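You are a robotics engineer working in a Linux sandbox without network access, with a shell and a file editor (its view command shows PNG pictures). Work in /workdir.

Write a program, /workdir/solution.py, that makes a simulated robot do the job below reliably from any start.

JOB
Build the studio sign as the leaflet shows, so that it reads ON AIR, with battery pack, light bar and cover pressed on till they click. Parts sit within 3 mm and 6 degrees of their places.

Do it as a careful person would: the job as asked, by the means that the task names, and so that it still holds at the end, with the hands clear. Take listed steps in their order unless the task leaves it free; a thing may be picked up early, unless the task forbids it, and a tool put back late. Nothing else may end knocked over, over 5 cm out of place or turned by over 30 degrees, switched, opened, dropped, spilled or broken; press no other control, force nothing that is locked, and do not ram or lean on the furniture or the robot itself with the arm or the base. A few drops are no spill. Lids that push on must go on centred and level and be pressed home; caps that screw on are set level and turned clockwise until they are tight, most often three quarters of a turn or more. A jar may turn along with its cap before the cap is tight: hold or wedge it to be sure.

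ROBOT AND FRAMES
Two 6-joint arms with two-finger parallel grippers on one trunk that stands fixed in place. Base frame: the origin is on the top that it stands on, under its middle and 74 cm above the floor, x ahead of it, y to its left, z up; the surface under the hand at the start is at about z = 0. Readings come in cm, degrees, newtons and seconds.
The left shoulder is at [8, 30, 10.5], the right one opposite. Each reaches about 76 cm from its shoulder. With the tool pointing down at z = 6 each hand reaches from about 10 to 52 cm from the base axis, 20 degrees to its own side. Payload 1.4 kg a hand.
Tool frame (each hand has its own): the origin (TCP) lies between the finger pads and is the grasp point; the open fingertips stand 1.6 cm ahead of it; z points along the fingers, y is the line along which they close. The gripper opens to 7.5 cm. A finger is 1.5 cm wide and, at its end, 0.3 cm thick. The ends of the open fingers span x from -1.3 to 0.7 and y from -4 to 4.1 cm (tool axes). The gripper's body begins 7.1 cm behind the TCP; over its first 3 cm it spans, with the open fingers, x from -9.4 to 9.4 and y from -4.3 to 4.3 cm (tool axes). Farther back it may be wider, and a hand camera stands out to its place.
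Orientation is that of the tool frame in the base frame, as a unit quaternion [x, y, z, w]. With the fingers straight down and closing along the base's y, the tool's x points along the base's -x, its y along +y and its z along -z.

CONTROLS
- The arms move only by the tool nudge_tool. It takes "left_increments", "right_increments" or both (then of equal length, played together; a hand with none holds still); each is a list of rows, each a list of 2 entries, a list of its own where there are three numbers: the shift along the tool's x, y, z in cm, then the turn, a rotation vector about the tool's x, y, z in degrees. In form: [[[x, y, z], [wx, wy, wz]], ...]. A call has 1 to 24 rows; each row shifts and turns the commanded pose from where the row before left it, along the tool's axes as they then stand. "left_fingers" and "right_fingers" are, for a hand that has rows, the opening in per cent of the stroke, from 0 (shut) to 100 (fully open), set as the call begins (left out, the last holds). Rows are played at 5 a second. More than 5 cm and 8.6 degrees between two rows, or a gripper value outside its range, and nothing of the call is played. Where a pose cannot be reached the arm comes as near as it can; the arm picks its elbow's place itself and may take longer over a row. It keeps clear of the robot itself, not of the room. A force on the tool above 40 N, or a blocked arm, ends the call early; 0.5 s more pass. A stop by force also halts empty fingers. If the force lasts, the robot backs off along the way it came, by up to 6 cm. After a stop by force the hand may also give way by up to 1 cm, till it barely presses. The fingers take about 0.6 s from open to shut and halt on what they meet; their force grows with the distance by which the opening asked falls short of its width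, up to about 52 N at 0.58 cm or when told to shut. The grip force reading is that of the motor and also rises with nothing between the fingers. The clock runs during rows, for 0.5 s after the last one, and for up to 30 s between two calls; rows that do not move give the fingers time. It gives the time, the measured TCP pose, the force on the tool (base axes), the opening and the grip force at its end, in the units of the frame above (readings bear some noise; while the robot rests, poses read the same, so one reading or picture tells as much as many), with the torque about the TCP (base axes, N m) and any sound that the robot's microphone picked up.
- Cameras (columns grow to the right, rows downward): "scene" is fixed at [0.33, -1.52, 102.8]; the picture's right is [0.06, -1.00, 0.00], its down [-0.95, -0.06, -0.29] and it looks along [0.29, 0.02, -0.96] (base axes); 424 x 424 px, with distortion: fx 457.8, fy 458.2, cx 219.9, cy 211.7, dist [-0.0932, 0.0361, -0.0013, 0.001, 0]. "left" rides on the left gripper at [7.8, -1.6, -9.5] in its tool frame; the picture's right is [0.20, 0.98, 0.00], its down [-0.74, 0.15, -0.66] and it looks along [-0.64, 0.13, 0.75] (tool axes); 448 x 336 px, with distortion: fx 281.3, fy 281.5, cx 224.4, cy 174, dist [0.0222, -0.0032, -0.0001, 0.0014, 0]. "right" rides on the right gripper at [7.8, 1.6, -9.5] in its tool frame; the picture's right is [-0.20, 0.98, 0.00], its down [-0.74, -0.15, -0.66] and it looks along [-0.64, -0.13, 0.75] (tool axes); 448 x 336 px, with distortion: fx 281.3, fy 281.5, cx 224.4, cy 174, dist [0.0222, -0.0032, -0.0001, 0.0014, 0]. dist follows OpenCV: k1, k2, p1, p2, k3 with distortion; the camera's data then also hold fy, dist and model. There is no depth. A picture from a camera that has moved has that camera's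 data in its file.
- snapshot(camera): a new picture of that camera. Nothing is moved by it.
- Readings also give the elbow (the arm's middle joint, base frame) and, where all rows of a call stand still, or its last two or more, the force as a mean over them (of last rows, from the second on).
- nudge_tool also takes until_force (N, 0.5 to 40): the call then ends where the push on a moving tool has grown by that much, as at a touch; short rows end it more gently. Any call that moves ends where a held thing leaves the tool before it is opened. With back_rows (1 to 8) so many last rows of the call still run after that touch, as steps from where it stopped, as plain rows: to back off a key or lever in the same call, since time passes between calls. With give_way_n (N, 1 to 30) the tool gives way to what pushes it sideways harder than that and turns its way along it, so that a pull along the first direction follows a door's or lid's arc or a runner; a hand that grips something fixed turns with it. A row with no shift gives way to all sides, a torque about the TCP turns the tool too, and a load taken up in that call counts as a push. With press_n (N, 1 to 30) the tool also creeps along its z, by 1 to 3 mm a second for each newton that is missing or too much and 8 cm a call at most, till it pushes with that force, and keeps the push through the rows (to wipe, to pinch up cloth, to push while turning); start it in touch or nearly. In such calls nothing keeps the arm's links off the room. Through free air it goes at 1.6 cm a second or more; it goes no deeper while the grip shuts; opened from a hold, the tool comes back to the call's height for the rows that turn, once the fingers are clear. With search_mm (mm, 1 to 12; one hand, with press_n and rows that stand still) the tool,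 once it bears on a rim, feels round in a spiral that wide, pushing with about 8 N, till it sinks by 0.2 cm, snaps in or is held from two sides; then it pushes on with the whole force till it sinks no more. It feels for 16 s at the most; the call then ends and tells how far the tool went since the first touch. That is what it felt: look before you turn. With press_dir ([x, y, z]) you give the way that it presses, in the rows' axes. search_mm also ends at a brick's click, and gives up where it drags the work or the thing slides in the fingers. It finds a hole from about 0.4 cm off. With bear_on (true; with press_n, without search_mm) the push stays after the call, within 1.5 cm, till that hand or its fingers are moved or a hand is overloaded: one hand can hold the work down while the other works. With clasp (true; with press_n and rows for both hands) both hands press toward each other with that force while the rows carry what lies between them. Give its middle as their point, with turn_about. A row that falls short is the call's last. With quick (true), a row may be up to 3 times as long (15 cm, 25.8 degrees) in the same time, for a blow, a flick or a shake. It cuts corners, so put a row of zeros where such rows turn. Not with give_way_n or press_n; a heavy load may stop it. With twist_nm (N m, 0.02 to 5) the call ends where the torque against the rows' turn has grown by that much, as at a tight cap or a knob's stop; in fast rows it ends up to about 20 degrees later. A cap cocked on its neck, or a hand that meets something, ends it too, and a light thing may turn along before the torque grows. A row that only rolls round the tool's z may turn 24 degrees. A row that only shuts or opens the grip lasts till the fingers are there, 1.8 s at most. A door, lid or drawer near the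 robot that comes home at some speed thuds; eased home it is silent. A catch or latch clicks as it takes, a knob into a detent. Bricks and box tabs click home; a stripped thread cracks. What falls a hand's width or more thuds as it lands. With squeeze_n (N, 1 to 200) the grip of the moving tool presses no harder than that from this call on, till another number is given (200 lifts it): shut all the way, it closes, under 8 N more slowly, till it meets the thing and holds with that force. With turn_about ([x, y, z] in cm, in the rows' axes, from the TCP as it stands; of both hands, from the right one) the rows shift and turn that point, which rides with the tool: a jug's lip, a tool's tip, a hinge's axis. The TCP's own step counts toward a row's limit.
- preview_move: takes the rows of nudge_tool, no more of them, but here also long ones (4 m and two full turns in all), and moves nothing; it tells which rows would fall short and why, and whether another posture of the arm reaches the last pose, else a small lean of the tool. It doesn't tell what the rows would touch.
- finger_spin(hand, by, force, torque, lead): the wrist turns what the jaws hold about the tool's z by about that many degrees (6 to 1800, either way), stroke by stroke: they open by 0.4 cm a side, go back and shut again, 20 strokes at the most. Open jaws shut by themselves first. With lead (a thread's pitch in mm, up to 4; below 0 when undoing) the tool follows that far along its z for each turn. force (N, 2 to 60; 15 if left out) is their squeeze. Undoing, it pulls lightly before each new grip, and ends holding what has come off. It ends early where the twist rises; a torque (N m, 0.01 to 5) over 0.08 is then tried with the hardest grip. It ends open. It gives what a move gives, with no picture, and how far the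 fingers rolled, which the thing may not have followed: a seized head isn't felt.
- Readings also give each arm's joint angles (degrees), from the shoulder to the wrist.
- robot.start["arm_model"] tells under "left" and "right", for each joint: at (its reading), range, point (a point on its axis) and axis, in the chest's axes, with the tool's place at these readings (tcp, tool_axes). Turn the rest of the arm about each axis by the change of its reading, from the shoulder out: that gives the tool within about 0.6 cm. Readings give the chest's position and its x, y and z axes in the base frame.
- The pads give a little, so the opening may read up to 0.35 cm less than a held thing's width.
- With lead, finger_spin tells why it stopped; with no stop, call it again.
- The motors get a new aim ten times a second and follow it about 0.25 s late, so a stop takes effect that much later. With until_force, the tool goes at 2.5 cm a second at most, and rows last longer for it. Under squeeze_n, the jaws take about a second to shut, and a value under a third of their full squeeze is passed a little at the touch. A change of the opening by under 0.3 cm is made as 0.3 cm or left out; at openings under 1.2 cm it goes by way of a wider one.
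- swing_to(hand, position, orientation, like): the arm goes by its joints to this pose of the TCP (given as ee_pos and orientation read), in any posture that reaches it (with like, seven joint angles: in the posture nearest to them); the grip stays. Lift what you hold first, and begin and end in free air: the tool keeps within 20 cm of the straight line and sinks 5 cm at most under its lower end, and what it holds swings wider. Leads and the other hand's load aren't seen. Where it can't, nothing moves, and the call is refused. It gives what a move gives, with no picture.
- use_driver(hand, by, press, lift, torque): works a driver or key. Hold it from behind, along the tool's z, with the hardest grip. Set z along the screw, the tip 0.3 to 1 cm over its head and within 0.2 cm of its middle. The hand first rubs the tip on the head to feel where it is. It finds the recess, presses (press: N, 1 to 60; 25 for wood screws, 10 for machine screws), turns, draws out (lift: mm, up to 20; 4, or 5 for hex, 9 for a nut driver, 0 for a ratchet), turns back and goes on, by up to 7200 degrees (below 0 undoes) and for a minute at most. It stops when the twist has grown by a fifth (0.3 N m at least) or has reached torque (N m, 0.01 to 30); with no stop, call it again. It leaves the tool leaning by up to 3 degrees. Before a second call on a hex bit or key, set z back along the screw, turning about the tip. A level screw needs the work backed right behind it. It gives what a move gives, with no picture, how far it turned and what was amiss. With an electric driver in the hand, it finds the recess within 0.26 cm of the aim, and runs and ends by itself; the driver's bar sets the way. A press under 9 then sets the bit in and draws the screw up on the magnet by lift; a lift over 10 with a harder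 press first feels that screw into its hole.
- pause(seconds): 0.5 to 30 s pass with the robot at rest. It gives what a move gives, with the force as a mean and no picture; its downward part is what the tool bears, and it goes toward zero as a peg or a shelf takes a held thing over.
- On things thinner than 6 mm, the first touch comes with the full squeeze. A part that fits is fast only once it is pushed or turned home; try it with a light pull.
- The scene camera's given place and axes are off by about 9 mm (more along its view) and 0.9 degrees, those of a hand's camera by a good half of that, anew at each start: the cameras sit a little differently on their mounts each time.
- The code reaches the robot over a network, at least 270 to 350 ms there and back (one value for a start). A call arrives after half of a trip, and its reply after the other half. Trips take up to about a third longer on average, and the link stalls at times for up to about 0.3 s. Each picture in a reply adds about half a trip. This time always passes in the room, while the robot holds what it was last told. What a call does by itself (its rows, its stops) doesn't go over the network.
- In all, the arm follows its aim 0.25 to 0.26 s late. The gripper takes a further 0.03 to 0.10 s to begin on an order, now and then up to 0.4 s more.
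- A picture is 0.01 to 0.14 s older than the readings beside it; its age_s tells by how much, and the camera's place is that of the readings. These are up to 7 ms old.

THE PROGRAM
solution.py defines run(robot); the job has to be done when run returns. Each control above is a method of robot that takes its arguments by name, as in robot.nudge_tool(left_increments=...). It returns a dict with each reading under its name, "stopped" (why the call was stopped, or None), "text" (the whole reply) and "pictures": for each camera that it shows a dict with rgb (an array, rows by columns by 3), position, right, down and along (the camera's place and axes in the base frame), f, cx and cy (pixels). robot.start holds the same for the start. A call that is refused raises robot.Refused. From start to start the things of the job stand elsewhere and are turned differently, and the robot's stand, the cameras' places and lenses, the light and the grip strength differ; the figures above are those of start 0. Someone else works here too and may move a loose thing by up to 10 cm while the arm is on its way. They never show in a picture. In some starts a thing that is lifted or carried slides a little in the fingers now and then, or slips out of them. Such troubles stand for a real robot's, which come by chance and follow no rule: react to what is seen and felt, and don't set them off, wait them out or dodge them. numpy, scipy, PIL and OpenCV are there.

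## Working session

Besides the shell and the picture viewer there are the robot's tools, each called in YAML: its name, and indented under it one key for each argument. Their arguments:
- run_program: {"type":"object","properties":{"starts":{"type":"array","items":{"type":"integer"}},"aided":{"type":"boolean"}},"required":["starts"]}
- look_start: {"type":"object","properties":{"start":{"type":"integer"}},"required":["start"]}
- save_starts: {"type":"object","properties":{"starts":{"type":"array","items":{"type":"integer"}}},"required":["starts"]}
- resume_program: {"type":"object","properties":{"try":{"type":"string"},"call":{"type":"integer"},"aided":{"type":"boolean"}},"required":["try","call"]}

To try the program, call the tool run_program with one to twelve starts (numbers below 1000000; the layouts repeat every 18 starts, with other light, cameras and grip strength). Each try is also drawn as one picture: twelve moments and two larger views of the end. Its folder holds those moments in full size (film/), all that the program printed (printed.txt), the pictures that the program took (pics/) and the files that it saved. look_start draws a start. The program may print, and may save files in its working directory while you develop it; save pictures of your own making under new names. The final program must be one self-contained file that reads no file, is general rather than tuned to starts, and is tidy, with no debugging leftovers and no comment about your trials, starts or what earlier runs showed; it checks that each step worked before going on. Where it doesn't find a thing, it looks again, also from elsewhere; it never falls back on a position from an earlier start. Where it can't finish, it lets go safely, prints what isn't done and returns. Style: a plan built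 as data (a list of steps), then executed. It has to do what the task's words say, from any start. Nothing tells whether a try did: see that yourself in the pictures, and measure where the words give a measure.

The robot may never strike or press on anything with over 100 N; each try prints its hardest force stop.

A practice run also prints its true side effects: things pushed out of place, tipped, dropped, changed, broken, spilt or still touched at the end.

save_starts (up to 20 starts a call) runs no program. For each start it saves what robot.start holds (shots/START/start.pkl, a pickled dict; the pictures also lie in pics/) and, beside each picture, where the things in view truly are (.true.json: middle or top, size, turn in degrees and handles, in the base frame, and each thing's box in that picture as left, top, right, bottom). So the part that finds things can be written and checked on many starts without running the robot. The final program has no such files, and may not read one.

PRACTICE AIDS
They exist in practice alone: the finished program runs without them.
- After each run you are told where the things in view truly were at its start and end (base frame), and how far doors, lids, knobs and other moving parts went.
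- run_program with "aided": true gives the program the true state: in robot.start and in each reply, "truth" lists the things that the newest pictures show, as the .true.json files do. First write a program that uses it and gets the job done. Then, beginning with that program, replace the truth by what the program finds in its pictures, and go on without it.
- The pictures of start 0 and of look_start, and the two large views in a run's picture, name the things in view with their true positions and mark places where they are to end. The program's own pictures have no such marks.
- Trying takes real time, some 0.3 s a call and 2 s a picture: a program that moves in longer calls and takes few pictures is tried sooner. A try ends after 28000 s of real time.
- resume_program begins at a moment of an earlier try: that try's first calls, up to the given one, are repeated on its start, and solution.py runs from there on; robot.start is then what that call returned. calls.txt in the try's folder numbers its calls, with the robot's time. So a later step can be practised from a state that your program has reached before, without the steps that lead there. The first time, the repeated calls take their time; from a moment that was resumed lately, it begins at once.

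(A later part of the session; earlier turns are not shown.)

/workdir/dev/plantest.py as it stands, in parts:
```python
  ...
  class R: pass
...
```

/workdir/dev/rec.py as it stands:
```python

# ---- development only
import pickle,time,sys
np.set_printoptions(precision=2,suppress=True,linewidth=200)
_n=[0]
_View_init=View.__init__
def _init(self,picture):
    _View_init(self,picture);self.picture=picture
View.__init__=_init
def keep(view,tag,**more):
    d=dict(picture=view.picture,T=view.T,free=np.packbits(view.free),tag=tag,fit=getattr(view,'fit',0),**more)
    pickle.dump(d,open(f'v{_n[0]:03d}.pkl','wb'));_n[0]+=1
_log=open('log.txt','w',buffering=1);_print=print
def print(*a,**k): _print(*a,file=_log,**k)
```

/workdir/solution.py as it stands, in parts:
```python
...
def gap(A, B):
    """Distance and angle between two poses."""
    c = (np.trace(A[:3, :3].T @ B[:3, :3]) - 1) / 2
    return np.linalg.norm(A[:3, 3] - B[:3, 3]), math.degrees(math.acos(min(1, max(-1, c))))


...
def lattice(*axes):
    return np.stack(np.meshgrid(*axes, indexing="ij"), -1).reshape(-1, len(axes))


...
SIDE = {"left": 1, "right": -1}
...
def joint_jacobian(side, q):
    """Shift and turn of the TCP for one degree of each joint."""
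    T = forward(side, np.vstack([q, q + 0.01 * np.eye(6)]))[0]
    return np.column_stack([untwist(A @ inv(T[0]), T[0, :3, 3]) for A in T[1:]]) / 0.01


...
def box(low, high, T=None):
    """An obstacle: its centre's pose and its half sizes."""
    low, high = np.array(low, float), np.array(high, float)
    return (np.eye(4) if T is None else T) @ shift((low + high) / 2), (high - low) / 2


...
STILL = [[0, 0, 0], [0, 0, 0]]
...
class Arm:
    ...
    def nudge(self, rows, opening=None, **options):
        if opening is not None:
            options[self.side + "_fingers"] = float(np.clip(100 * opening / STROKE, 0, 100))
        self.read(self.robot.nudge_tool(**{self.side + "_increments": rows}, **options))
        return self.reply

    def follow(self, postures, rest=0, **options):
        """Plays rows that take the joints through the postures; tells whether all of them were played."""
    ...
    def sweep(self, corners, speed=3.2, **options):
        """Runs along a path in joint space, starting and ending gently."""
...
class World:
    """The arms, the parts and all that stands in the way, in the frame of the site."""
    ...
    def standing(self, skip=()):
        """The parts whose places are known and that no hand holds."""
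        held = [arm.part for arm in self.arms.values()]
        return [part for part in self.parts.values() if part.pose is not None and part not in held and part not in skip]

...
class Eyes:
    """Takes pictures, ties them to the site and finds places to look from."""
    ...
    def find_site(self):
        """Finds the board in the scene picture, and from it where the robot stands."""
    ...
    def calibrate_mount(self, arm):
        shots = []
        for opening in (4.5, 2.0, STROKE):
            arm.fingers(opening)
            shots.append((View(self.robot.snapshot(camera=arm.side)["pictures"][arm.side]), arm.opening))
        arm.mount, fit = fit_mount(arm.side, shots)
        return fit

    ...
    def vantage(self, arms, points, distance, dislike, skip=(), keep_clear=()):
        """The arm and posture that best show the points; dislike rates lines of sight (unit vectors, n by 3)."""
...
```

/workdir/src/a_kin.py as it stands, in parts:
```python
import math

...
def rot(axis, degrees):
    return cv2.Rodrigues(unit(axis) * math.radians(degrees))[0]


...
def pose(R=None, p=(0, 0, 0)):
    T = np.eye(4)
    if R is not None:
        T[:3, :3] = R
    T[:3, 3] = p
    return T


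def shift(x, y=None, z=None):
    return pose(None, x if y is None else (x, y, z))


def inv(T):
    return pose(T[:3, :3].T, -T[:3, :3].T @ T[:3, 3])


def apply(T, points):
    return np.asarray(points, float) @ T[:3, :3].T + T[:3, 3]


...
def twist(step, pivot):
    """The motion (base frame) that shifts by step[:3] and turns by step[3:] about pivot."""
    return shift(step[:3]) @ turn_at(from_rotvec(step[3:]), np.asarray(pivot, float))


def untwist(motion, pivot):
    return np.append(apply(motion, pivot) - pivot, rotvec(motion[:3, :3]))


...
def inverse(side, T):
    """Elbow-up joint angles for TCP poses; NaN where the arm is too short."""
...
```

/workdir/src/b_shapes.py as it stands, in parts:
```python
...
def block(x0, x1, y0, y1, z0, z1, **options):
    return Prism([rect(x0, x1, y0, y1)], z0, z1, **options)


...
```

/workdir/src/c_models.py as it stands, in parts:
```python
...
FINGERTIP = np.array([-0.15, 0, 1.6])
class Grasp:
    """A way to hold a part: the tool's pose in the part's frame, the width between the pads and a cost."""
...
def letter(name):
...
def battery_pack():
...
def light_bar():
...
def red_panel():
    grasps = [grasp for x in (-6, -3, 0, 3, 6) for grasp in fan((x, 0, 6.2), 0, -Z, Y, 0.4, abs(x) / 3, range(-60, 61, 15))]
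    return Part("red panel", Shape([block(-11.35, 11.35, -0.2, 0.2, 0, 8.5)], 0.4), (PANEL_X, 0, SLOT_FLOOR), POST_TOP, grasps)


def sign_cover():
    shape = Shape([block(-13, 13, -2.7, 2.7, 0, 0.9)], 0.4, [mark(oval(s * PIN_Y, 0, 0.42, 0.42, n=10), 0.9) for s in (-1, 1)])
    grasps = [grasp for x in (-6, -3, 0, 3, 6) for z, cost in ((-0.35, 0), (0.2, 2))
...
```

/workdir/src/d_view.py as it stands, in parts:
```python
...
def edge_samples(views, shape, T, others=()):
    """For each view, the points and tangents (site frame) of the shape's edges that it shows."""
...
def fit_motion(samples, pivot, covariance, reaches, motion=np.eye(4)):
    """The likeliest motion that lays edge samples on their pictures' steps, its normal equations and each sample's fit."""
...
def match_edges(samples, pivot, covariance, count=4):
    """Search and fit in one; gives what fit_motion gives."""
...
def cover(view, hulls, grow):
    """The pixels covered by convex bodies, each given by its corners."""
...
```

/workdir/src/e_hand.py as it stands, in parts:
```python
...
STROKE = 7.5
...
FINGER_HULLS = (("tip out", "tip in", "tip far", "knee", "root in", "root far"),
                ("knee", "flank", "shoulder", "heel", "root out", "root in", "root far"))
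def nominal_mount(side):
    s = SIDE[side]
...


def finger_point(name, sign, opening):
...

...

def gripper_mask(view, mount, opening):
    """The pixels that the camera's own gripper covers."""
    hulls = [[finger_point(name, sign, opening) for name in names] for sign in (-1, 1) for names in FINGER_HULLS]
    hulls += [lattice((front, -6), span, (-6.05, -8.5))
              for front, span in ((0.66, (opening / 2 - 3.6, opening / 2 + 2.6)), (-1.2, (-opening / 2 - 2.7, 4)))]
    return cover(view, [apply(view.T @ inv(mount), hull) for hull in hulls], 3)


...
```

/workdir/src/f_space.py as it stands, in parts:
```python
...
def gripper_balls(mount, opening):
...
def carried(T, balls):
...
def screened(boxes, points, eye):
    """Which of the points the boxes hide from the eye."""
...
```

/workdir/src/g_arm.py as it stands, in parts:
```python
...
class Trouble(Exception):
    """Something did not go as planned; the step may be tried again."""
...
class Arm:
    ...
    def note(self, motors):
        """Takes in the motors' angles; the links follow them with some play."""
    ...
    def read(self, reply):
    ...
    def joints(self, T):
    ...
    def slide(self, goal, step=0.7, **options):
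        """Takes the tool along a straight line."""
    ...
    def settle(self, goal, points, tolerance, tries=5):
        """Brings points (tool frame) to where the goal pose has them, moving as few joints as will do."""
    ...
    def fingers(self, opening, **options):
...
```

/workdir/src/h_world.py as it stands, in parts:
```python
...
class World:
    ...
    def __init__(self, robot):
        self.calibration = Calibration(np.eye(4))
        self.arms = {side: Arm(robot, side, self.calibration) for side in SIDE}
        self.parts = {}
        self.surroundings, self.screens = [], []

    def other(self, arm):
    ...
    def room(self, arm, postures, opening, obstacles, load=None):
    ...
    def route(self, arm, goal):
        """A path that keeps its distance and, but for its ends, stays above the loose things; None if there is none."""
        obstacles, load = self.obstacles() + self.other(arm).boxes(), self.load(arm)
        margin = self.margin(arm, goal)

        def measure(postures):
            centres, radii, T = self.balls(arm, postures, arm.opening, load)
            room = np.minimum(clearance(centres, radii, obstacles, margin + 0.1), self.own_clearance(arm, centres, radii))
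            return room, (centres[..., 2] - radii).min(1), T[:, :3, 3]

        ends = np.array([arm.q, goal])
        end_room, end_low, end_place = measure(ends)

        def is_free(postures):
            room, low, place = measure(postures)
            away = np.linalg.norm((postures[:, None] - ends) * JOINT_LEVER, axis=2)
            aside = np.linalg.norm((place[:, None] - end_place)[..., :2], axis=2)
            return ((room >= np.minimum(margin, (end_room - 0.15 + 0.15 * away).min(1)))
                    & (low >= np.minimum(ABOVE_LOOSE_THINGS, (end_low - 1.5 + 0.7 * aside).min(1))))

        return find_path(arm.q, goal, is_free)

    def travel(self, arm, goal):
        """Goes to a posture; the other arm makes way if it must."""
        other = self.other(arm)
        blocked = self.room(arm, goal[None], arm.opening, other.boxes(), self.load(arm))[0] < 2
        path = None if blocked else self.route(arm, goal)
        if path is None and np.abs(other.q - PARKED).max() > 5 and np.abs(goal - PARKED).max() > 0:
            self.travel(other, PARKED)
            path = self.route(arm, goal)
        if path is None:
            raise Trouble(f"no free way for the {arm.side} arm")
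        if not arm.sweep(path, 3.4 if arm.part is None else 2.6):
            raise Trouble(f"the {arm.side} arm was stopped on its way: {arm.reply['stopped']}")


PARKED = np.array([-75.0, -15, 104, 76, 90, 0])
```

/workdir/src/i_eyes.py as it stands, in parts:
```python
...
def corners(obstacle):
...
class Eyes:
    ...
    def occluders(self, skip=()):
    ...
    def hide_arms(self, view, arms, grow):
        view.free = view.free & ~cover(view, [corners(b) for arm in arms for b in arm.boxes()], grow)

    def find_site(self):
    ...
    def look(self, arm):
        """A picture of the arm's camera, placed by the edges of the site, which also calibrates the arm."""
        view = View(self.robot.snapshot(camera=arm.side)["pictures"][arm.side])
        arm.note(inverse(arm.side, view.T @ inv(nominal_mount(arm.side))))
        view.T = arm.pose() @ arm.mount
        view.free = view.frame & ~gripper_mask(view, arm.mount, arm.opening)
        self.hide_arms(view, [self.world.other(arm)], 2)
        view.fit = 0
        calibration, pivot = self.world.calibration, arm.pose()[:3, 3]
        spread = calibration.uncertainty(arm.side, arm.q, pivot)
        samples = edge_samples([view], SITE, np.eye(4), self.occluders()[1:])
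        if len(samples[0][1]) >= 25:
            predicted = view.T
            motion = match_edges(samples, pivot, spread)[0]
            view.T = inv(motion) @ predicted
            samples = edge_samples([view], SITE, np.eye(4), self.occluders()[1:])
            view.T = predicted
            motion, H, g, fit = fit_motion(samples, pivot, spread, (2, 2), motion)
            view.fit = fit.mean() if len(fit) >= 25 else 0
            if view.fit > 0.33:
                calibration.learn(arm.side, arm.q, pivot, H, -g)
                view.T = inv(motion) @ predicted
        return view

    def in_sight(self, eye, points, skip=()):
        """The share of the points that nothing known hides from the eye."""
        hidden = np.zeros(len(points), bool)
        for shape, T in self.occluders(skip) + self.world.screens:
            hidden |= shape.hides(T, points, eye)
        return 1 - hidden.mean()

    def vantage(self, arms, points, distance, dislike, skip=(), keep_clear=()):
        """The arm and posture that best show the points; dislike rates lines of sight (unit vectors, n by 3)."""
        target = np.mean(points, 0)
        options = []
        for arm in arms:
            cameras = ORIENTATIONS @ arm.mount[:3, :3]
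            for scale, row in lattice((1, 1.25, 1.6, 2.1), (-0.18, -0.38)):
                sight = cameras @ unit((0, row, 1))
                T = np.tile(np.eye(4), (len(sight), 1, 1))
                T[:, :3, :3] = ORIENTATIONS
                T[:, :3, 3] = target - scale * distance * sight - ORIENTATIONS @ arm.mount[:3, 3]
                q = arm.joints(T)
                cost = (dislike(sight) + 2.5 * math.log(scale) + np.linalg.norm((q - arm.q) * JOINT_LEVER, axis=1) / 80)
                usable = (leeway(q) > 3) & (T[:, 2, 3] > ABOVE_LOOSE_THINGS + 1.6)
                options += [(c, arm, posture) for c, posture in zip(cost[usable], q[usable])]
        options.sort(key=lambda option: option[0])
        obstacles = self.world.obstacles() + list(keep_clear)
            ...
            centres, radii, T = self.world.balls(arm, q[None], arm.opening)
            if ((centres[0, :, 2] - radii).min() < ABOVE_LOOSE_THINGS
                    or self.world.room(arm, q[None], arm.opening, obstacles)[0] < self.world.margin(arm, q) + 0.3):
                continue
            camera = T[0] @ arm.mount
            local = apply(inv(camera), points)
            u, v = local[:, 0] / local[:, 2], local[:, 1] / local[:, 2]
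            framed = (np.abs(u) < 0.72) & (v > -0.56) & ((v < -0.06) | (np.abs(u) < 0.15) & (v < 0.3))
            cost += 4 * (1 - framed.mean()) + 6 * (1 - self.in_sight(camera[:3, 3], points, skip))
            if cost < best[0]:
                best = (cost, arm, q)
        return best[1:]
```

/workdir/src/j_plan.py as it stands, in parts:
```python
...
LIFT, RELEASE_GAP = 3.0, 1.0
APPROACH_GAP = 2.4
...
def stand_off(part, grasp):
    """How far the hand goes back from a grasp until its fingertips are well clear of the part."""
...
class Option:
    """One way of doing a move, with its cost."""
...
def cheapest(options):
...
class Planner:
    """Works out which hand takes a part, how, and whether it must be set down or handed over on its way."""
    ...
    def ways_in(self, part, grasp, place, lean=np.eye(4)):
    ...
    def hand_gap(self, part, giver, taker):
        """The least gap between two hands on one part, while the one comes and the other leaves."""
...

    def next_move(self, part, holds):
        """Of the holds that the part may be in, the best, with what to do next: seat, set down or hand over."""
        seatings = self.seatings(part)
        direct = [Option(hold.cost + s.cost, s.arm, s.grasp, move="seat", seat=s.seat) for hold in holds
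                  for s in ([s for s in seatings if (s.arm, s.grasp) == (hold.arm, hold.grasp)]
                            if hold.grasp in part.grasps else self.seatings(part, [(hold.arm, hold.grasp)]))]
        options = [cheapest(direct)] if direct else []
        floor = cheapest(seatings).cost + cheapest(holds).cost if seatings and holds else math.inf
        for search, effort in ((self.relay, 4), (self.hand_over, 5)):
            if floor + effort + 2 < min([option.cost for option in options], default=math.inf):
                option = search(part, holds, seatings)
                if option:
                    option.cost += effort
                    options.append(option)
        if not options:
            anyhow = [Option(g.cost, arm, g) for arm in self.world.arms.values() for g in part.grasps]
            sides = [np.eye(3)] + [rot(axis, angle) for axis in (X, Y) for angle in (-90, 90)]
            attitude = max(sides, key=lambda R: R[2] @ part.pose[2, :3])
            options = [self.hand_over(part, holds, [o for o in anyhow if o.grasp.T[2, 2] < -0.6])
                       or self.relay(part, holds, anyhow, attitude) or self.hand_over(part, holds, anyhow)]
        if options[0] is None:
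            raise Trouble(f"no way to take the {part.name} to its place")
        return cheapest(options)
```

```bash
cd /workdir; python3 - <<'E'
p='/workdir/src/j_plan.py';s=open(p).read()
a=s.index("    def next_move")
s=s[:a]+'''    def onward_holds(self, part, seatings):
        """All holds from which one more transfer should lead to a hold for seating."""
        found = []
        for arm in self.world.arms.values():
            takers = sorted((s for s in seatings if s.arm is not arm), key=lambda s: s.cost)[:6]
            for grasp in part.grasps:
                option = Option(grasp.cost + 4, arm, grasp)
                hand = carried(grasp.T, gripper_balls(arm.mount, grasp.width + RELEASE_GAP))
                if (grasp.T[2, 2] < -0.6 and (hand[:, 2] - hand[:, 3]).min() > 0.2
                        or any(self.hand_gap(part, option, taker) > 0.6 for taker in takers)):
                    found.append(option)
        return found

    def next_move(self, part, holds):
        """Of the holds that the part may be in, the best, with what to do next: seat, set down or hand over."""
        seatings = self.seatings(part)
        options = [Option(hold.cost + s.cost, s.arm, s.grasp, move="seat", seat=s.seat) for hold in holds
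                   for s in ([s for s in seatings if (s.arm, s.grasp) == (hold.arm, hold.grasp)]
                             if hold.grasp in part.grasps else self.seatings(part, [(hold.arm, hold.grasp)]))]

        def consider(search, effort, lasts, *more):
            if holds and lasts and (cheapest(holds).cost + cheapest(lasts).cost + effort + 2
                                    < min([option.cost for option in options], default=math.inf)):
                option = search(part, holds, lasts, *more)
                if option:
                    option.cost += effort
                    options.append(option)

        consider(self.relay, 4, seatings)
        consider(self.hand_over, 3, seatings)
        if not options:
            onward = self.onward_holds(part, seatings)
            sides = [np.eye(3)] + [rot(axis, angle) for axis in (X, Y) for angle in (-90, 90)]
            consider(self.relay, 4, onward, max(sides, key=lambda R: R[2] @ part.pose[2, :3]))
            consider(self.hand_over, 3, onward)
        if not options:
            raise Trouble(f"no way to take the {part.name} to its place")
        return cheapest(options)
'''
open(p,'w').write(s)

p='/workdir/src/e_hand.py';s=open(p).read()
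s=s.replace('''def gripper_mask(view, mount, opening):
    """The pixels that the camera's own gripper covers."""
    hulls = [[finger_point(name, sign, opening) for name in names] for sign in (-1, 1) for names in FINGER_HULLS]
''','''def finger_hulls(opening):
    return [[finger_point(name, sign, opening) for name in names] for sign in (-1, 1) for names in FINGER_HULLS]


def gripper_mask(view, mount, opening):
    """The pixels that the camera's own gripper covers."""
    hulls = finger_hulls(opening)
''')
open(p,'w').write(s)

p='/workdir/src/i_eyes.py';s=open(p).read()
s=s.replace('''        view.free = view.free & ~cover(view, [corners(b) for arm in arms for b in arm.boxes()], grow)
''','''        for arm in arms:
            boxes = arm.boxes()
            hulls = [apply(arm.pose(), hull) for hull in finger_hulls(arm.opening)]
            view.free = view.free & ~cover(view, hulls + [corners(b) for b in boxes[:4] + boxes[7:]], grow)
''')
s=s.replace('''        arm.note(inverse(arm.side, view.T @ inv(nominal_mount(arm.side))))
''','''        arm.note(inverse(arm.side, view.T @ inv(nominal_mount(arm.side))))
        view.arm = arm
''')
s=s.replace('''    def in_sight(self, eye, points, skip=()):
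        """The share of the points that nothing known hides from the eye."""
        hidden = np.zeros(len(points), bool)
        for shape, T in self.occluders(skip) + self.world.screens:
''','''    def fit_part(self, part, place, views, covariance):
        """The pose near place that best suits the views, and how well it does (0 to 1)."""
        pivot, others = apply(place, part.middle), self.occluders([part])
        samples = edge_samples(views, part.shape, place, others)
        if sum(len(points) for _, points, _ in samples) < 12:
            return place, 0
        motion = match_edges(samples, pivot, covariance)[0]
        samples = [(view, apply(inv(motion), points), tangents @ motion[:3, :3])
                   for view, points, tangents in edge_samples(views, part.shape, motion @ place, others)]
        motion, _, _, fit = fit_motion(samples, pivot, covariance, (2, 2), motion)
        return motion @ place, fit.mean() if len(fit) >= 12 else 0

    def measure_held(self, arm, views, slack):
        """Corrects where the part sits in the hand; slack is how far (cm) it may have slid between the pads."""
        tool = arm.pose()
        lever = apply(arm.hold, arm.part.middle) - (0, 0, 0.5)
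        spread = np.diag([slack, 0.04, slack, 0.5, 1 + 8 * slack, 0.5]) ** 2
        J = np.kron(np.eye(2), tool[:3, :3]) @ np.block([[np.eye(3), np.radians(np.cross(np.eye(3), lever)).T],
                                                         [np.zeros((3, 3)), np.eye(3)]])
        place, fit = self.fit_part(arm.part, tool @ arm.hold, views, J @ spread @ J.T)
        if fit > 0.3:
            arm.hold = inv(tool) @ place
        return fit

    def in_sight(self, eye, points, skip=(), screens=()):
        """The share of the points that nothing known hides from the eye."""
        hidden = screened(list(screens) + self.world.surroundings, points, eye)
        for shape, T in self.occluders(skip):
''')
s=s.replace("self.in_sight(camera[:3, 3], points, skip))","self.in_sight(camera[:3, 3], points, skip, keep_clear))")
open(p,'w').write(s)
p='/workdir/src/h_world.py';s=open(p).read()
s=s.replace("        self.surroundings, self.screens = [], []\n","        self.surroundings = []\n")
open(p,'w').write(s)
E
cat > src/l_skills.py <<'E'


# ---------------------------------------------------------------- handling the parts

TIPS = np.array([(-0.15, -1, 1.6), (-0.15, 1, 1.6), (0, 0, -1.0)])
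RESTING_SPREAD = np.diag([0.5, 0.5, 0.15, 0.7, 0.7, 3]) ** 2


def underside(part):
    return part.shape.corners[::2]


class Hands:
    """Picks parts up, passes them on and puts them down."""

    def __init__(self, world, eyes, planner):
        self.world, self.eyes, self.planner = world, eyes, planner

    def held(self, arm):
        """The present hold as an option for the planner."""
        grasp = copy.copy(arm.grasp)
        grasp.T = inv(arm.hold)
        return Option(0, arm, grasp)

    def close_on(self, arm, part, grasp, place):
        """Shuts the fingers on the part; the pads centre it, the rest of its pose stays as it was."""
        arm.fingers(0)
        print('  closed', part.name, grasp.width, arm.opening, arm.reply[arm.side + '_finger_force'])
        if not -0.45 < arm.opening - grasp.width < 0.2:
            arm.fingers(min(STROKE, max(arm.opening, grasp.width) + RELEASE_GAP))
            return False
        off = untwist(inv(grasp.T) @ inv(place) @ arm.pose(), FINGERTIP)
        print('  off', off)
        arm.part, arm.grasp = part, grasp
        arm.hold = inv(grasp.T @ twist(off * (1, 0, 1, 0, 1, 0), FINGERTIP))
        return True

    def pick_up(self, part, option):
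        arm, grasp = option.arm, option.grasp
        arm.fingers(option.opening)
        self.world.travel(arm, arm.joints(self.planner.ways_in(part, grasp, part.pose, option.lean)[-1]))
        for attempt in range(3):
            place, fit = self.eyes.fit_part(part, part.pose, [self.eyes.look(arm)], RESTING_SPREAD)
            print('  pick fit %.2f' % fit, untwist(place @ inv(part.pose), apply(place, part.middle)))
            if fit < 0.3:
                part.pose = None
                raise Trouble(f"the {part.name} is not where it was")
            part.pose = place
            tools = self.planner.ways_in(part, grasp, place, option.lean)
            miss = apply(inv(tools[-1]) @ arm.pose(), FINGERTIP) - FINGERTIP
            if np.linalg.norm(miss[:2]) < 0.35:
                break
            arm.slide(tools[-1])
        arm.slide(tools[1])
        arm.slide(tools[0], 0.35)
        print('  settle', arm.settle(tools[0], TIPS, 0.15, 2))
        if not self.close_on(arm, part, grasp, place):
            arm.slide(tools[-1])
            part.pose = None
            raise Trouble(f"the fingers missed the {part.name}")
        arm.slide(shift(0, 0, LIFT) @ arm.pose(), 0.5)

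    def let_go(self, arm):
        part, grasp = arm.part, self.held(arm).grasp
        part.pose = arm.pose() @ arm.hold
        arm.part = None
        arm.fingers(min(STROKE, grasp.width + RELEASE_GAP))
        arm.slide(arm.pose() @ shift(0, 0, -stand_off(part, grasp)), 0.5)

    def set_down(self, arm, place):
        part = arm.part
        self.world.travel(arm, arm.joints(shift(0, 0, LIFT) @ place @ inv(arm.hold)))
        print('  held fit', self.eyes.measure_held(arm, [self.eyes.look(arm)], 0.2))
        arm.slide(shift(0, 0, 0.8) @ place @ inv(arm.hold))
        arm.slide(shift(0, 0, -0.2) @ place @ inv(arm.hold), 0.2, touching=True)
        print('  down', untwist(arm.pose() @ arm.hold @ inv(place), place[:3, 3]))
        self.let_go(arm)

    def hand_over(self, giver, place, option):
        part, taker = giver.part, option.arm
        taker.fingers(min(STROKE, option.grasp.width + APPROACH_GAP))
        self.world.travel(giver, giver.joints(place @ inv(giver.hold)))
        print('  held fit', self.eyes.measure_held(giver, [self.eyes.look(giver)], 0.3))
        place = giver.pose() @ giver.hold
        self.world.travel(taker, taker.joints(self.planner.ways_in(part, option.grasp, place)[-1]), False)
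        for attempt in range(3):
            view = self.eyes.look(taker)
            place, fit = self.eyes.fit_part(part, giver.pose() @ giver.hold, [view], np.diag([0.4, 0.4, 0.4, 1, 1, 1]) ** 2)
            print('  hand-over fit %.2f' % fit, untwist(place @ inv(giver.pose() @ giver.hold), apply(place, part.middle)))
            tools = self.planner.ways_in(part, option.grasp, place)
            miss = apply(inv(tools[-1]) @ taker.pose(), FINGERTIP) - FINGERTIP
            if np.linalg.norm(miss[:2]) < 0.35:
                break
            taker.slide(tools[-1])
        taker.slide(tools[1])
        taker.slide(tools[0], 0.35)
        print('  settle', taker.settle(tools[0], TIPS, 0.15, 2))
        if not self.close_on(taker, part, option.grasp, place):
            taker.slide(tools[-1])
            raise Trouble(f"the fingers missed the {part.name}")
        self.let_go(giver)

    def bring(self, part):
        """Takes the part, by as many transfers as it needs, into a hand that can seat it."""
        for transfer in range(6):
            arm = next((arm for arm in self.world.arms.values() if arm.part is part), None)
            if arm is None:
                self.eyes.locate(part)
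                picks = self.planner.picks(part, part.pose)
                move = self.planner.next_move(part, picks)
                self.pick_up(part, next(p for p in picks if (p.arm, p.grasp) == (move.arm, move.grasp)))
                continue
            move = self.planner.next_move(part, [self.held(arm)])
            print(part.name, arm.side, move.move, round(move.cost, 1), arm.grasp.T[:3, 2], arm.reply['t'])
            if move.move == "seat":
                return arm, move.seat
            if move.move == "set down":
                self.set_down(arm, move.place)
            else:
                self.hand_over(arm, move.place, move.taker)
        raise Trouble(f"the {part.name} could not be brought to its place")
E
sed -i 's/^import math/import copy\nimport math/' src/a_kin.py
python3 - <<'E'
p='/workdir/src/h_world.py';s=open(p).read()
s=s.replace('''    def travel(self, arm, goal):
        """Goes to a posture; the other arm makes way if it must."""
        other = self.other(arm)
        blocked = self.room(arm, goal[None], arm.opening, other.boxes(), self.load(arm))[0] < 2
        path = None if blocked else self.route(arm, goal)
        if path is None and np.abs(other.q - PARKED).max() > 5 and np.abs(goal - PARKED).max() > 0:
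''','''    def travel(self, arm, goal, make_way=True):
        """Goes to a posture; the other arm makes way if it must and may."""
        other = self.other(arm)
        blocked = make_way and self.room(arm, goal[None], arm.opening, other.boxes(), self.load(arm))[0] < 4
        path = None if blocked else self.route(arm, goal)
        if path is None and make_way and np.abs(other.q - PARKED).max() > 5:
''').replace("self.travel(other, PARKED)","self.travel(other, PARKED, False)")
s=s.replace('''        obstacles, load = self.obstacles() + self.other(arm).boxes(), self.load(arm)
''','''        other = self.other(arm)
        obstacles, load = self.obstacles() + other.boxes(), self.load(arm)
        if other.part is not None:
            obstacles += [(other.pose() @ other.hold @ T, half) for T, half in other.part.boxes]
''')
open(p,'w').write(s)
E
python3 dev/plantest.py 7 9 10 | sed 's/ 0s\]/]/g'
```

```text
7: pack[r3.2sea3] bar[r2.2han13 l1.4sea6 1s] O[l1.1sea4] N[r1.1set9 l1.1sea3 1s] R[l1.1set9 r1.1sea3 1s] I[l1.1sea3] A[l5.8han25 r3.3han8 l1.1sea2 1s] panel[r0.4sea3] cover[r5.4sea3 1s] 
9: pack[r2.6sea2] bar[r2.2han13 l1.4sea6 1s] O[l1.1sea3] N[l1.1sea3] R[l3.3han9 r1.1sea2 1s] I[l1.1sea3] A[l3.3set20 l3.3han9 r1.1sea1 1s] panel[r0.4sea3] cover[r5.4sea3 1s] 
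10: pack[r3.2sea3] bar[r2.2han13 l1.4sea6 1s] O[l1.1sea4] N[l1.1set9 l1.1sea3 1s] R[r1.1set10 r1.1sea3 1s] I[l1.1sea4] A[l3.3han12 r1.1set8 r1.1sea2 1s] panel[r0.4sea3] cover[r5.4sea3 1s] 
```

```bash
cd /workdir; cat >> dev/rec.py <<'E'
class Counted:
    def __init__(s,robot,n=0): s.robot=robot;s.n=n;s.start=robot.start;s.Refused=robot.Refused;s.last=robot.start
    def __getattr__(s,k):
        f=getattr(s.robot,k)
        def g(**a):
            r=f(**a);s.n+=1;s.last=r
            if r.get('stopped') or 'ound' in r.get('text','') and k!='snapshot': print('    !',s.n,r.get('stopped'),[l for l in r['text'].split('\n') if 'ound' in l])
            return r
        return g
_look=Eyes.look
def _rec_look(self,arm):
    v=_look(self,arm)
    keep(v,'look',side=arm.side,call=getattr(self.robot,'n',0),parts={p.name:p.pose for p in self.world.standing()},held={a.part.name:a.pose()@a.hold for a in self.world.arms.values() if a.part})
    return v
Eyes.look=_rec_look
def checkpoint(robot,w,e,name,**more):
    d=dict(n=robot.n,cal=w.calibration.__dict__,scene=e.scene_pose,sur=w.surroundings,more=more,parts={p.name:(p.pose,p.seated) for p in w.parts.values()},
      arms={s:dict(mount=a.mount,q=a.q,lead=a.lead,heading=a.heading,hold=a.hold,opening=a.opening,part=a.part and a.part.name,grasp=a.grasp and a.grasp.__dict__) for s,a in w.arms.items()})
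    pickle.dump(d,open(f'cp_{name}.pkl','wb'));print('checkpoint',name,robot.n)
def restore(robot,w,e,d):
    robot.n=d['n'];w.calibration.__dict__.update(d['cal']);e.scene_pose=d['scene'];w.surroundings=d['sur']
    for n,(P,s) in d['parts'].items(): w.parts[n].pose,w.parts[n].seated=P,s
    for s,x in d['arms'].items():
        a=w.arms[s];a.__dict__.update(x);a.part=w.parts.get(x['part'])
        if x['grasp']: a.grasp=Grasp.__new__(Grasp);a.grasp.__dict__.update(x['grasp'])
    return d['more']
E
cat > dev/aid.py <<'E'
NAMES={'battery pack':'battery pack','light bar':'light bar',**{'letter '+c:c.lower()+'-shaped letter' for c in 'ONRIA'},'red panel':'red panel','cover':'sign cover'}
def make_parts(): return [battery_pack(),light_bar()]+[letter(c) for c in 'ONRIA']+[red_panel(),sign_cover()]
def truth_poses(part,t,b):
    ce=np.array(t['centre'])-b
    if t['tilt']<45: Rs=[rot(Z,t['yaw']+k)@rot(X,s*t['tilt']) for k in(0,180) for s in ((1,-1) if t['tilt']>1 else (1,))]
    else: Rs=[rot(Z,t['yaw']+k)@rot(X,90+s*(t['tilt']-90))@rot(Z,m) for k in(0,180) for m in(0,180) for s in ((1,-1) if t['tilt']>92 else (1,))]
    return [pose(R,ce)@shift(-part.middle) for R in Rs]
def surroundings(y): return [box((-.2,y-21.2,0),(15,y+21.2,30),pose(rot(Y,27),(16,0,0))),box((36,-150,0),(50,150,100)),box((7.3,37,0),(18,120,7.5)),box((14,52,0),(40,120,28)),box((-16,-62,0),(14,-38,15))]
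TRUTH={}
def note_truth(r):
    for t in r.get('truth',[]): TRUTH[t['name']]=t
def aided_locate(self,part):
    w=self.world;note_truth(self.robot.snapshot(camera='scene'));b=np.array(TRUTH['blue work board']['centre'])*(1,1,0)
    P=truth_poses(part,TRUTH[NAMES[part.name]],b)
    if getattr(part,'known',0) and part.pose is not None:
        T=min(P,key=lambda T:gap(T,part.pose)[1]);print('  locate: belief vs truth',untwist(part.pose@inv(T),T[:3,3]))
        if gap(T,part.pose)[0]<1: return
    part.pose=P[0];part.known=1
    if len(P)==2 and len(part.seats)==2: return
    n=P[0][:3,1] if abs(P[0][2,1])<.5 else P[0][:3,2]
    arm,q=self.vantage(list(w.arms.values()),apply(P[0],part.shape.corners),24 if 'bar' in part.name else 16,lambda s:8*(np.abs(s@n)-.7)**2*3,[part])
    w.travel(arm,q);v=self.look(arm)
    R=sorted((self.fit_part(part,T,[v],RESTING_SPREAD) for T in P),key=lambda r:-r[1]);print('  locate',part.name,np.array([r[1] for r in R]));part.pose=R[0][0]
Eyes.locate=aided_locate
def setup(robot,cp=None):
    robot=Counted(robot);w=World(robot);e=Eyes(robot,w);pl=Planner(w);h=Hands(w,e,pl)
    w.parts={p.name:p for p in make_parts()}
    if cp:
        more=restore(robot,w,e,cp);TRUTH.update(more['truth']);return robot,w,e,pl,h,more
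    note_truth(robot.start)
    for arm in w.arms.values():
        arm.sweep([arm.q,np.array([0,12,70,84,90,0.]),np.array([0,-20,96,80,90,0.]),PARKED]);print('mount',e.calibrate_mount(arm))
    e.find_site();note_truth(robot.last);b=np.array(TRUTH['blue work board']['centre'])*(1,1,0)
    w.surroundings=surroundings(TRUTH['studio sign leaflet']['centre'][1]-b[1] if 'studio sign leaflet' in TRUTH else 0)
    for p in w.parts.values():
        if NAMES[p.name] in TRUTH: p.pose=truth_poses(p,TRUTH[NAMES[p.name]],b)[0]
    pts=lattice((-11,-2),(-10,10),[3.2])
    for side,s in SIDE.items():
        arm=w.arms[side]
        for az,dist,dy in ((-60,34,0),(10,28,8)):
            d=rot(Z,az*s)@rot(Y,55)@X
            w.travel(arm,e.vantage([arm],pts+(0,dy*s,0),dist,lambda s:8*(1-s@d))[1]);print('cal',e.look(arm).fit)
    return robot,w,e,pl,h,{}
def truth_off(robot,part,T):
    note_truth(robot.last);t=TRUTH[NAMES[part.name]];b=np.array(TRUTH['blue work board']['centre'])*(1,1,0)
    return np.array(t['centre'])-b-apply(T,part.middle),t['yaw'],t['tilt']
E
cat > dev/e7.py <<'E'
def observer_for(w,e,arm,part,seat):
    other=w.other(arm)
    if other.opening<7: other.fingers(STROKE)
    keep_clear=[b for h in (0,part.depth+3) for b in arm.boxes(arm.joints(shift(0,0,h)@seat@inv(arm.hold)))]
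    pts=apply(shift(0,0,part.depth+.5)@seat,underside(part));long=part.shape.high[0]>5
    if long: pts=np.vstack([pts,(pts+pts.mean(0))/2])
    def dislike(s): return 10*(np.abs(s[:,0])-.75)**2+10*(s[:,2]+.55)**2
    a,q=e.vantage([other],pts,24 if long else 15,dislike,[part],keep_clear)
    if a is None: print('no observer');return None
    w.travel(other,q,False);return other
def errors(arm,target):
    P=arm.pose()@arm.hold;return untwist(P@inv(target),target[:3,3])
def approach(robot,w,e,h,arm,part,seat):
    high=max(part.depth+2.5,7 if 'letter' in part.name else 0)
    w.travel(arm,arm.joints(shift(0,0,high)@seat@inv(arm.hold)))
    h0=arm.hold;v=e.look(arm);print('  staging',v.fit,e.measure_held(arm,[v],.3),untwist(arm.hold@inv(h0),h0[:3,3]))
    obs=observer_for(w,e,arm,part,seat)
    target=shift(0,0,part.depth+.6)@seat
    arm.slide(shift(0,0,.5)@target@inv(arm.hold))
    for k in range(3):
        r=arm.settle(target@inv(arm.hold),apply(arm.hold,underside(part)),.07,3)
        h0=arm.hold;V=[e.look(arm)]+([e.look(obs)] if obs else [])
        f1=e.measure_held(arm,V[:1],.15);h1=arm.hold;arm.hold=h0
        f=e.measure_held(arm,V,.15)
        print('  hover settle %.2f fits'%r,np.array([v.fit for v in V]+[f1,f]),'dhold',untwist(arm.hold@inv(h0),h0[:3,3]),'own only',untwist(h1@inv(arm.hold),h0[:3,3]),'err',errors(arm,target),'truth',truth_off(robot,part,arm.pose()@arm.hold))
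        if np.abs(apply(arm.pose()@arm.hold,underside(part))-apply(target,underside(part)))[:,:2].max()<.08: break
    return obs
def wrench_log(arm):
    r=arm.reply;s=arm.side;F=np.array(r[s+'_force']);M=np.array(r[s+'_wrist_torque']);J=joint_jacobian(s,arm.q)
    tau=np.degrees(J[:3].T@F/100)+J[3:].T@M
    print('    F',F,'lead',arm.lead,'tau',tau)
def insert(robot,w,e,h,arm,part,seat):
    for d in (part.depth-.3,0,-.6):
        arm.slide(shift(0,0,d)@seat@inv(arm.hold),.25,touching=True);print('  to %.1f'%d,errors(arm,seat));wrench_log(arm)
    if errors(arm,seat)[2]>part.depth-.3:
        r=arm.nudge([STILL]*2,press_n=10,search_mm=3,press_dir=(arm.pose()[:3,:3].T@-Z).tolist());print('  search',r['text'][-400:],errors(arm,seat));wrench_log(arm)
    elif part.clicks:
        for d in (-1.2,-2,-3,-4):
            arm.slide(shift(0,0,d)@seat@inv(arm.hold),.5,touching=True);print('  to %.1f'%d,errors(arm,seat));wrench_log(arm)
            if 'click' in arm.reply['text']: break
    arm.follow([arm.q],touching=True);wrench_log(arm)
    h.let_go(arm);v=e.look(arm);print('  result',truth_off(robot,part,seat))
def run(robot):
    robot,w,e,pl,h,more=setup(robot)
    for name in ['battery pack','light bar','letter O','letter N']:
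        part=w.parts[name];print('==',name)
        try:
            arm,seat=h.bring(part)
            obs=approach(robot,w,e,h,arm,part,seat)
            checkpoint(robot,w,e,name.split()[-1],truth=TRUTH,seat=seat,side=arm.side,name=name)
            insert(robot,w,e,h,arm,part,seat)
        except Trouble as x:
            print('TROUBLE',x);return
E
cat src/*.py dev/rec.py dev/aid.py dev/e7.py > solution.py; python3 -c "import solution"; rm -f log.txt
```

```text
(no output)
```

run_program:
  starts: [1,3,6,14]
  aided: true

```text
start 1: the program crashed; ended at 106 s after 52 calls; force stops 0; side effects: sign battery is still touched; picture: runs/013_start1/film.png
truly, at the start (base frame, cm): o-shaped letter middle [19.6, 11.8, 2.9], turned 88.0 degrees; n-shaped letter middle [53.6, 29.2, 0.6], turned 114.0 degrees; a-shaped letter middle [49.7, 20.8, 3.5], turned 132.0 degrees; i-shaped letter middle [43.8, 28.1, 3.5], turned 130.0 degrees; r-shaped letter middle [26.6, 35.2, 0.6], turned 146.0 degrees; red panel middle [35.5, -22.3, 4.9], turned 0.0 degrees; light bar middle [39.5, 0.0, 1.7], turned -90.0 degrees; battery pack middle [45.1, 2.6, 2.0], turned 155.0 degrees; sign cover middle [35.5, -33.5, 1.9], turned 0.0 degrees; field recorder middle [48.0, 38.5, 3.1], turned -90.0 degrees; blue lead middle [33.4, 49.5, 0.3]; purple t-shirt middle [36.3, -51.2, 4.4], its own corners (two of the hem, then the upper outer ends) [[35.5, -41.8, 0.3], [38.1, -52.2, 0.2], [23.4, -43.1, 1.2], [42.2, -44.3, 0.1]], the middle of its top edge [33.1, -62.2, 0.5], 12% lying open; headphone amp middle [48.0, 51.5, 3.7], turned -90.0 degrees; purple lead middle [25.5, 49.5, 0.3]; blue work board middle [35.5, -4.0, 1.3], turned -90.0 degrees;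 sign plinth middle [29.1, -4.0, 6.1], turned -90.0 degrees
truly, at the end (base frame, cm): o-shaped letter middle [19.6, 11.8, 2.9], turned 88.0 degrees; n-shaped letter middle [53.6, 29.2, 0.6], turned 114.0 degrees; a-shaped letter middle [49.7, 20.8, 3.5], turned 132.0 degrees; i-shaped letter middle [43.8, 28.1, 3.5], turned 130.0 degrees; r-shaped letter middle [26.6, 35.2, 0.6], turned 146.0 degrees; red panel middle [35.5, -22.3, 4.9], turned 0.0 degrees; light bar middle [39.5, 0.0, 1.7], turned -90.0 degrees; battery pack middle [32.1, -2.9, 5.4], turned 90.0 degrees; sign cover middle [35.5, -33.5, 1.9], turned 0.0 degrees; sign plinth middle [29.1, -4.0, 6.1], turned -90.0 degrees; blue work board middle [35.5, -4.0, 1.3], turned -90.0 degrees; studio sign leaflet middle [61.1, -4.2, 13.3], turned -90.0 degrees; field recorder middle [48.0, 38.5, 3.1], turned -90.0 degrees
Traceback (most recent call last):
  File "solution.py", line 1796, in run
    checkpoint(robot,w,e,name.split()[-1],truth=TRUTH,seat=seat,side=arm.side,name=name)
    ~~~~~~~~~~^^^^^^^^^^^^^^^^^^^^^^^^^^^^^^^^^^^^^^^^^^^^^^^^^^^^^^^^^^^^^^^^^^^^^^^^^^
TypeError: checkpoint() got multiple values for argument 'name'

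start 3: the program crashed; ended at 84 s after 46 calls; force stops 0; side effects: sign battery is still touched; picture: runs/013_start3/film.png
truly, at the start (base frame, cm): o-shaped letter middle [17.4, 15.5, 2.9], turned 151.0 degrees; n-shaped letter middle [49.3, 29.2, 3.5], turned 85.0 degrees; a-shaped letter middle [40.1, 22.1, 3.5], turned 131.0 degrees; i-shaped letter middle [33.9, 35.2, 0.6], turned -154.0 degrees; r-shaped letter middle [17.3, 25.1, 0.6], turned 77.0 degrees; red panel middle [35.5, -22.3, 4.9], turned 0.0 degrees; light bar middle [46.5, 8.1, 1.3], turned -83.0 degrees; battery pack middle [43.7, -6.6, 2.0], turned -116.0 degrees; sign cover middle [35.5, -33.5, 1.9], turned 0.0 degrees; field recorder middle [48.0, 38.5, 3.1], turned -90.0 degrees; purple t-shirt middle [36.3, -51.2, 4.4], its own corners (two of the hem, then the upper outer ends) [[35.5, -41.8, 0.3], [38.1, -52.2, 0.2], [23.4, -43.1, 1.2], [42.2, -44.3, 0.1]], the middle of its top edge [33.1, -62.2, 0.5], 12% lying open; blue lead middle [33.4, 49.5, 0.3]; headphone amp middle [48.0, 51.5, 3.7], turned -90.0 degrees; purple lead middle [25.5, 49.5, 0.3]; blue work board middle [35.5, -4.0, 1.3], turned -90.0 degrees; sign plinth middle [29.1, -4.0, 6.1], turned -90.0 degrees
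truly, at the end (base frame, cm): o-shaped letter middle [17.4, 15.5, 2.9], turned 151.0 degrees; n-shaped letter middle [49.3, 29.2, 3.5], turned 85.0 degrees; a-shaped letter middle [40.1, 22.1, 3.5], turned 131.0 degrees; i-shaped letter middle [33.9, 35.2, 0.6], turned -154.0 degrees; r-shaped letter middle [17.3, 25.1, 0.6], turned 77.0 degrees; red panel middle [35.5, -22.3, 4.9], turned 0.0 degrees; light bar middle [46.5, 8.1, 1.3], turned -83.0 degrees; battery pack middle [32.1, -4.0, 5.0], turned -92.0 degrees; sign cover middle [35.5, -33.5, 1.9], turned 0.0 degrees; sign plinth middle [29.2, -4.0, 6.1], turned -90.0 degrees; blue work board middle [35.5, -4.0, 1.3], turned -90.0 degrees; studio sign leaflet middle [61.8, -6.7, 13.3], turned -91.0 degrees; field recorder middle [48.0, 38.5, 3.1], turned -90.0 degrees
Traceback (most recent call last):
  File "solution.py", line 1796, in run
    checkpoint(robot,w,e,name.split()[-1],truth=TRUTH,seat=seat,side=arm.side,name=name)
    ~~~~~~~~~~^^^^^^^^^^^^^^^^^^^^^^^^^^^^^^^^^^^^^^^^^^^^^^^^^^^^^^^^^^^^^^^^^^^^^^^^^^
TypeError: checkpoint() got multiple values for argument 'name'

start 6: the program crashed; ended at 47 s after 24 calls; force stops 0; side effects: none; picture: runs/013_start6/film.png
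truly, at the start (base frame, cm): o-shaped letter middle [32.4, -6.3, 3.5], turned 153.0 degrees; n-shaped letter middle [41.0, 4.5, 3.5], turned -99.0 degrees; a-shaped letter middle [48.2, 3.0, 3.5], turned 33.0 degrees; i-shaped letter middle [35.5, 7.0, 3.5], turned -90.0 degrees; r-shaped letter middle [12.3, 5.6, 2.9], turned 94.0 degrees; red panel middle [35.5, -42.3, 4.9], turned 0.0 degrees; light bar middle [45.1, -16.9, 1.3], turned 110.0 degrees; battery pack middle [42.7, -36.9, 2.0], turned 78.0 degrees; sign cover middle [35.5, -53.5, 1.9], turned 0.0 degrees; headphone amp middle [48.0, 31.5, 3.7], turned -90.0 degrees; blue lead middle [33.4, 29.5, 0.3]; blue work board middle [35.5, -24.0, 1.3], turned -90.0 degrees; sign plinth middle [29.1, -24.0, 6.1], turned -90.0 degrees; field recorder middle [48.0, 18.5, 3.1], turned -90.0 degrees; purple lead middle [25.5, 29.5, 0.3]; blue plug middle [35.6, 44.5, 0.7], turned 0.0 degrees
truly, at the end (base frame, cm): o-shaped letter middle [32.4, -6.3, 3.5], turned 153.0 degrees; n-shaped letter middle [41.0, 4.5, 3.5], turned -99.0 degrees; a-shaped letter middle [48.2, 3.0, 3.5], turned 33.0 degrees; i-shaped letter middle [35.5, 7.0, 3.5], turned -90.0 degrees; r-shaped letter middle [12.3, 5.6, 2.9], turned 94.0 degrees; red panel middle [35.5, -42.3, 4.9], turned 0.0 degrees; light bar middle [45.1, -16.9, 1.3], turned 110.0 degrees; battery pack middle [42.7, -36.9, 2.0], turned 78.0 degrees; sign cover middle [35.5, -53.5, 1.9], turned 0.0 degrees; purple plug middle [23.4, 43.4, 0.6], turned 0.0 degrees; sign plinth middle [29.1, -24.0, 6.1], turned -90.0 degrees; purple plug middle [27.6, 43.4, 0.6], turned 0.0 degrees; blue plug middle [31.4, 44.5, 0.7], turned 0.0 degrees; blue work board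 middle [35.5, -24.0, 1.3], turned -90.0 degrees; blue plug middle [35.6, 44.5, 0.7], turned 0.0 degrees; red plug middle [35.6, 57.5, 0.7], turned -180.0 degrees
Traceback (most recent call last):
  File "solution.py", line 1790, in run
    robot,w,e,pl,h,more=setup(robot)
                        ~~~~~^^^^^^^
  File "solution.py", line 1742, in setup
    w.travel(arm,e.vantage([arm],pts+(0,dy*s,0),dist,lambda s:8*(1-s@d))[1]);print('cal',e.look(arm).fit)
    ~~~~~~~~^^^^^^^^^^^^^^^^^^^^^^^^^^^^^^^^^^^^^^^^^^^^^^^^^^^^^^^^^^^^^^^^
  File "solution.py", line 1133, in travel
    raise Trouble(f"no free way for the {arm.side} arm")
<run_path>.Trouble: no free way for the right arm

start 14: the program crashed; ended at 97 s after 55 calls; force stops 0; side effects: sign battery is still touched; picture: runs/013_start14/film.png
truly, at the start (base frame, cm): o-shaped letter middle [13.3, -6.1, 0.9], turned -42.0 degrees; n-shaped letter middle [48.6, 19.8, 0.6], turned -113.0 degrees; a-shaped letter middle [44.5, 15.2, 3.5], turned -167.0 degrees; i-shaped letter middle [32.0, 29.7, 0.6], turned 23.0 degrees; r-shaped letter middle [25.3, 22.8, 3.5], turned -153.0 degrees; red panel middle [30.5, -27.3, 4.9], turned 0.0 degrees; light bar middle [38.8, 2.8, 1.3], turned 109.0 degrees; battery pack middle [42.0, -11.5, 2.0], turned 146.0 degrees; sign cover middle [30.5, -38.5, 1.9], turned 0.0 degrees; field recorder middle [43.0, 33.5, 3.1], turned -90.0 degrees; headphone amp middle [43.0, 46.5, 3.7], turned -90.0 degrees; blue lead middle [28.4, 44.5, 0.3]; blue work board middle [30.5, -9.0, 1.3], turned -90.0 degrees; studio sign leaflet middle [56.0, -9.0, 13.3], turned -90.0 degrees; purple lead middle [20.5, 44.5, 0.3]; sign plinth middle [24.1, -9.0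, 6.1], turned -90.0 degrees
truly, at the end (base frame, cm): o-shaped letter middle [13.3, -6.1, 0.9], turned -42.0 degrees; n-shaped letter middle [48.6, 19.8, 0.6], turned -113.0 degrees; a-shaped letter middle [44.5, 15.2, 3.5], turned -167.0 degrees; i-shaped letter middle [32.0, 29.7, 0.6], turned 23.0 degrees; red panel middle [30.5, -27.3, 4.9], turned 0.0 degrees; light bar middle [38.8, 2.8, 1.3], turned 109.0 degrees; battery pack middle [26.8, -9.0, 5.4], turned 90.0 degrees; sign cover middle [30.5, -38.5, 1.9], turned 0.0 degrees; sign plinth middle [24.2, -9.0, 6.1], turned -90.0 degrees; blue work board middle [30.5, -9.0, 1.3], turned -90.0 degrees; studio sign leaflet middle [56.0, -9.0, 13.3], turned -90.0 degrees; field recorder middle [43.0, 33.5, 3.1], turned -90.0 degrees; purple lead middle [20.5, 44.5, 0.3]
Traceback (most recent call last):
  File "solution.py", line 1796, in run
    checkpoint(robot,w,e,name.split()[-1],truth=TRUTH,seat=seat,side=arm.side,name=name)
    ~~~~~~~~~~^^^^^^^^^^^^^^^^^^^^^^^^^^^^^^^^^^^^^^^^^^^^^^^^^^^^^^^^^^^^^^^^^^^^^^^^^^
TypeError: checkpoint() got multiple values for argument 'name'
```

```bash
cd /workdir; for s in 1 3 14 6; do echo "--- $s"; cat runs/013_start$s/log.txt | cut -c1-260; done
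```

```text
--- 1
mount 0.9279964411310649
mount 0.935722446031656
cal 0.5330292149780215
cal 0.5365506750413218
cal 0.5359215616531643
cal 0.3916403411673599
== battery pack
  pick fit 0.92 [ 0.16 -1.55 -0.28  0.07 -0.56 -0.54]
  pick fit 0.94 [ 0.   -0.02 -0.01 -0.09 -0.29  0.12]
  pick fit 0.95 [-0.07 -0.03  0.07 -0.03  0.11 -0.2 ]
  settle 0.11041913194536739
  closed battery pack 3.2 3.11 56.8
  off [-0.05 -0.01 -0.11  0.37  0.07  0.27]
battery pack left seat 1.5 [-0.26  0.   -0.97] 77.4
  staging 0.650381980571388 0.9486684183342748 [ 0.25 -0.   -0.03  0.01  0.47 -0.03]
  hover settle 0.04 fits [0.7  0.46 0.86 0.56] dhold [-0.01  0.01  0.02  0.03 -0.04 -0.02] own only [-0.   -0.    0.    0.    0.02  0.  ] err [ 0.06 -0.07  0.03  0.02 -0.43 -0.47] truth (array([-0.03,  1.17,  0.17]), 90.0, 1)
--- 3
mount 0.9293474293195569
mount 0.6283685388049304
cal 0.8327231232596276
cal 0.7396572736898623
cal 0.670771073240731
cal 0.8129841838596947
== battery pack
  pick fit 0.90 [-0.04 -0.44 -0.01 -0.14  0.03 -0.06]
  pick fit 0.92 [ 0.   -0.03  0.06 -0.04  0.02  0.1 ]
  settle 0.1858695627278749
  closed battery pack 2.6 2.54 59.2
  off [-0.03  0.23 -0.05 -1.    0.35 -1.75]
battery pack right seat 1.2 [ 0.    0.26 -0.97] 67.1
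  staging 0.8402802170895813 0.8614585577161408 [ 0.04  0.02 -0.08  0.02 -0.74 -0.  ]
  hover settle 0.22 fits [0.79 0.71 0.81 0.7 ] dhold [-0.02 -0.    0.01  0.01 -0.1  -0.04] own only [-0.02 -0.    0.02  0.05 -0.08  0.03] err [ 0.02  0.05 -0.24  0.57 -0.19 -0.86] truth (array([ 0.01, -0.04,  0.04]), -92.0, 0)
--- 14
mount 0.9194284776388265
mount 0.912857945694754
cal 0.6421261924574789
cal 0.6565937780751148
cal 0.8195951970053559
cal 0.6911123940735928
== battery pack
  pick fit 0.89 [-0.14 -0.36  0.15 -0.3  -0.1  -0.42]
  pick fit 0.92 [-0.11 -0.06  0.1  -0.38  0.09  0.48]
  settle 0.07338755393241689
  closed battery pack 2.6 2.55 54.3
  off [-0.02  0.03  0.08  0.15  0.06 -0.25]
battery pack right seat 1.2 [ 0.   -0.26 -0.97] 63.2
  staging 0.711171137113118 0.9139610001782671 [-0.11  0.01 -0.15 -0.07  0.02  0.02]
  hover settle 0.14 fits [0.66 0.74 0.75 0.57] dhold [-0.03  0.    0.15 -0.03  1.   -0.08] own only [ 0.07  0.   -0.18 -0.01 -0.89  0.08] err [ 0.09  0.06 -0.37 -0.56  1.66  0.03] truth (array([-0.01,  0.12,  0.07]), 90.0, 1)
  hover settle 0.29 fits [0.68 0.74 0.84 0.69] dhold [-0.05  0.    0.07 -0.05  0.11  0.06] own only [ 0.09 -0.01 -0.21  0.02 -0.9  -0.02] err [ 0.3   0.15  0.08  0.41  0.9  -0.43] truth (array([-0.1 ,  0.17,  0.12]), 90.0, 2)
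  hover settle 0.25 fits [0.67 0.75 0.69 0.69] dhold [-0.01 -0.    0.03 -0.04  0.17  0.08] own only [ 0.02 -0.   -0.15  0.04 -1.19 -0.1 ] err [-0.15 -0.13  0.02  0.31  1.79 -0.67] truth (array([-0.17,  0.14,  0.18]), 90.0, 2)
--- 6
mount 0.9530831548688932
mount 0.8932627500431912
cal 0.8692219146575413
cal 0.8180449110075247
cal 0.7622716062955447
```

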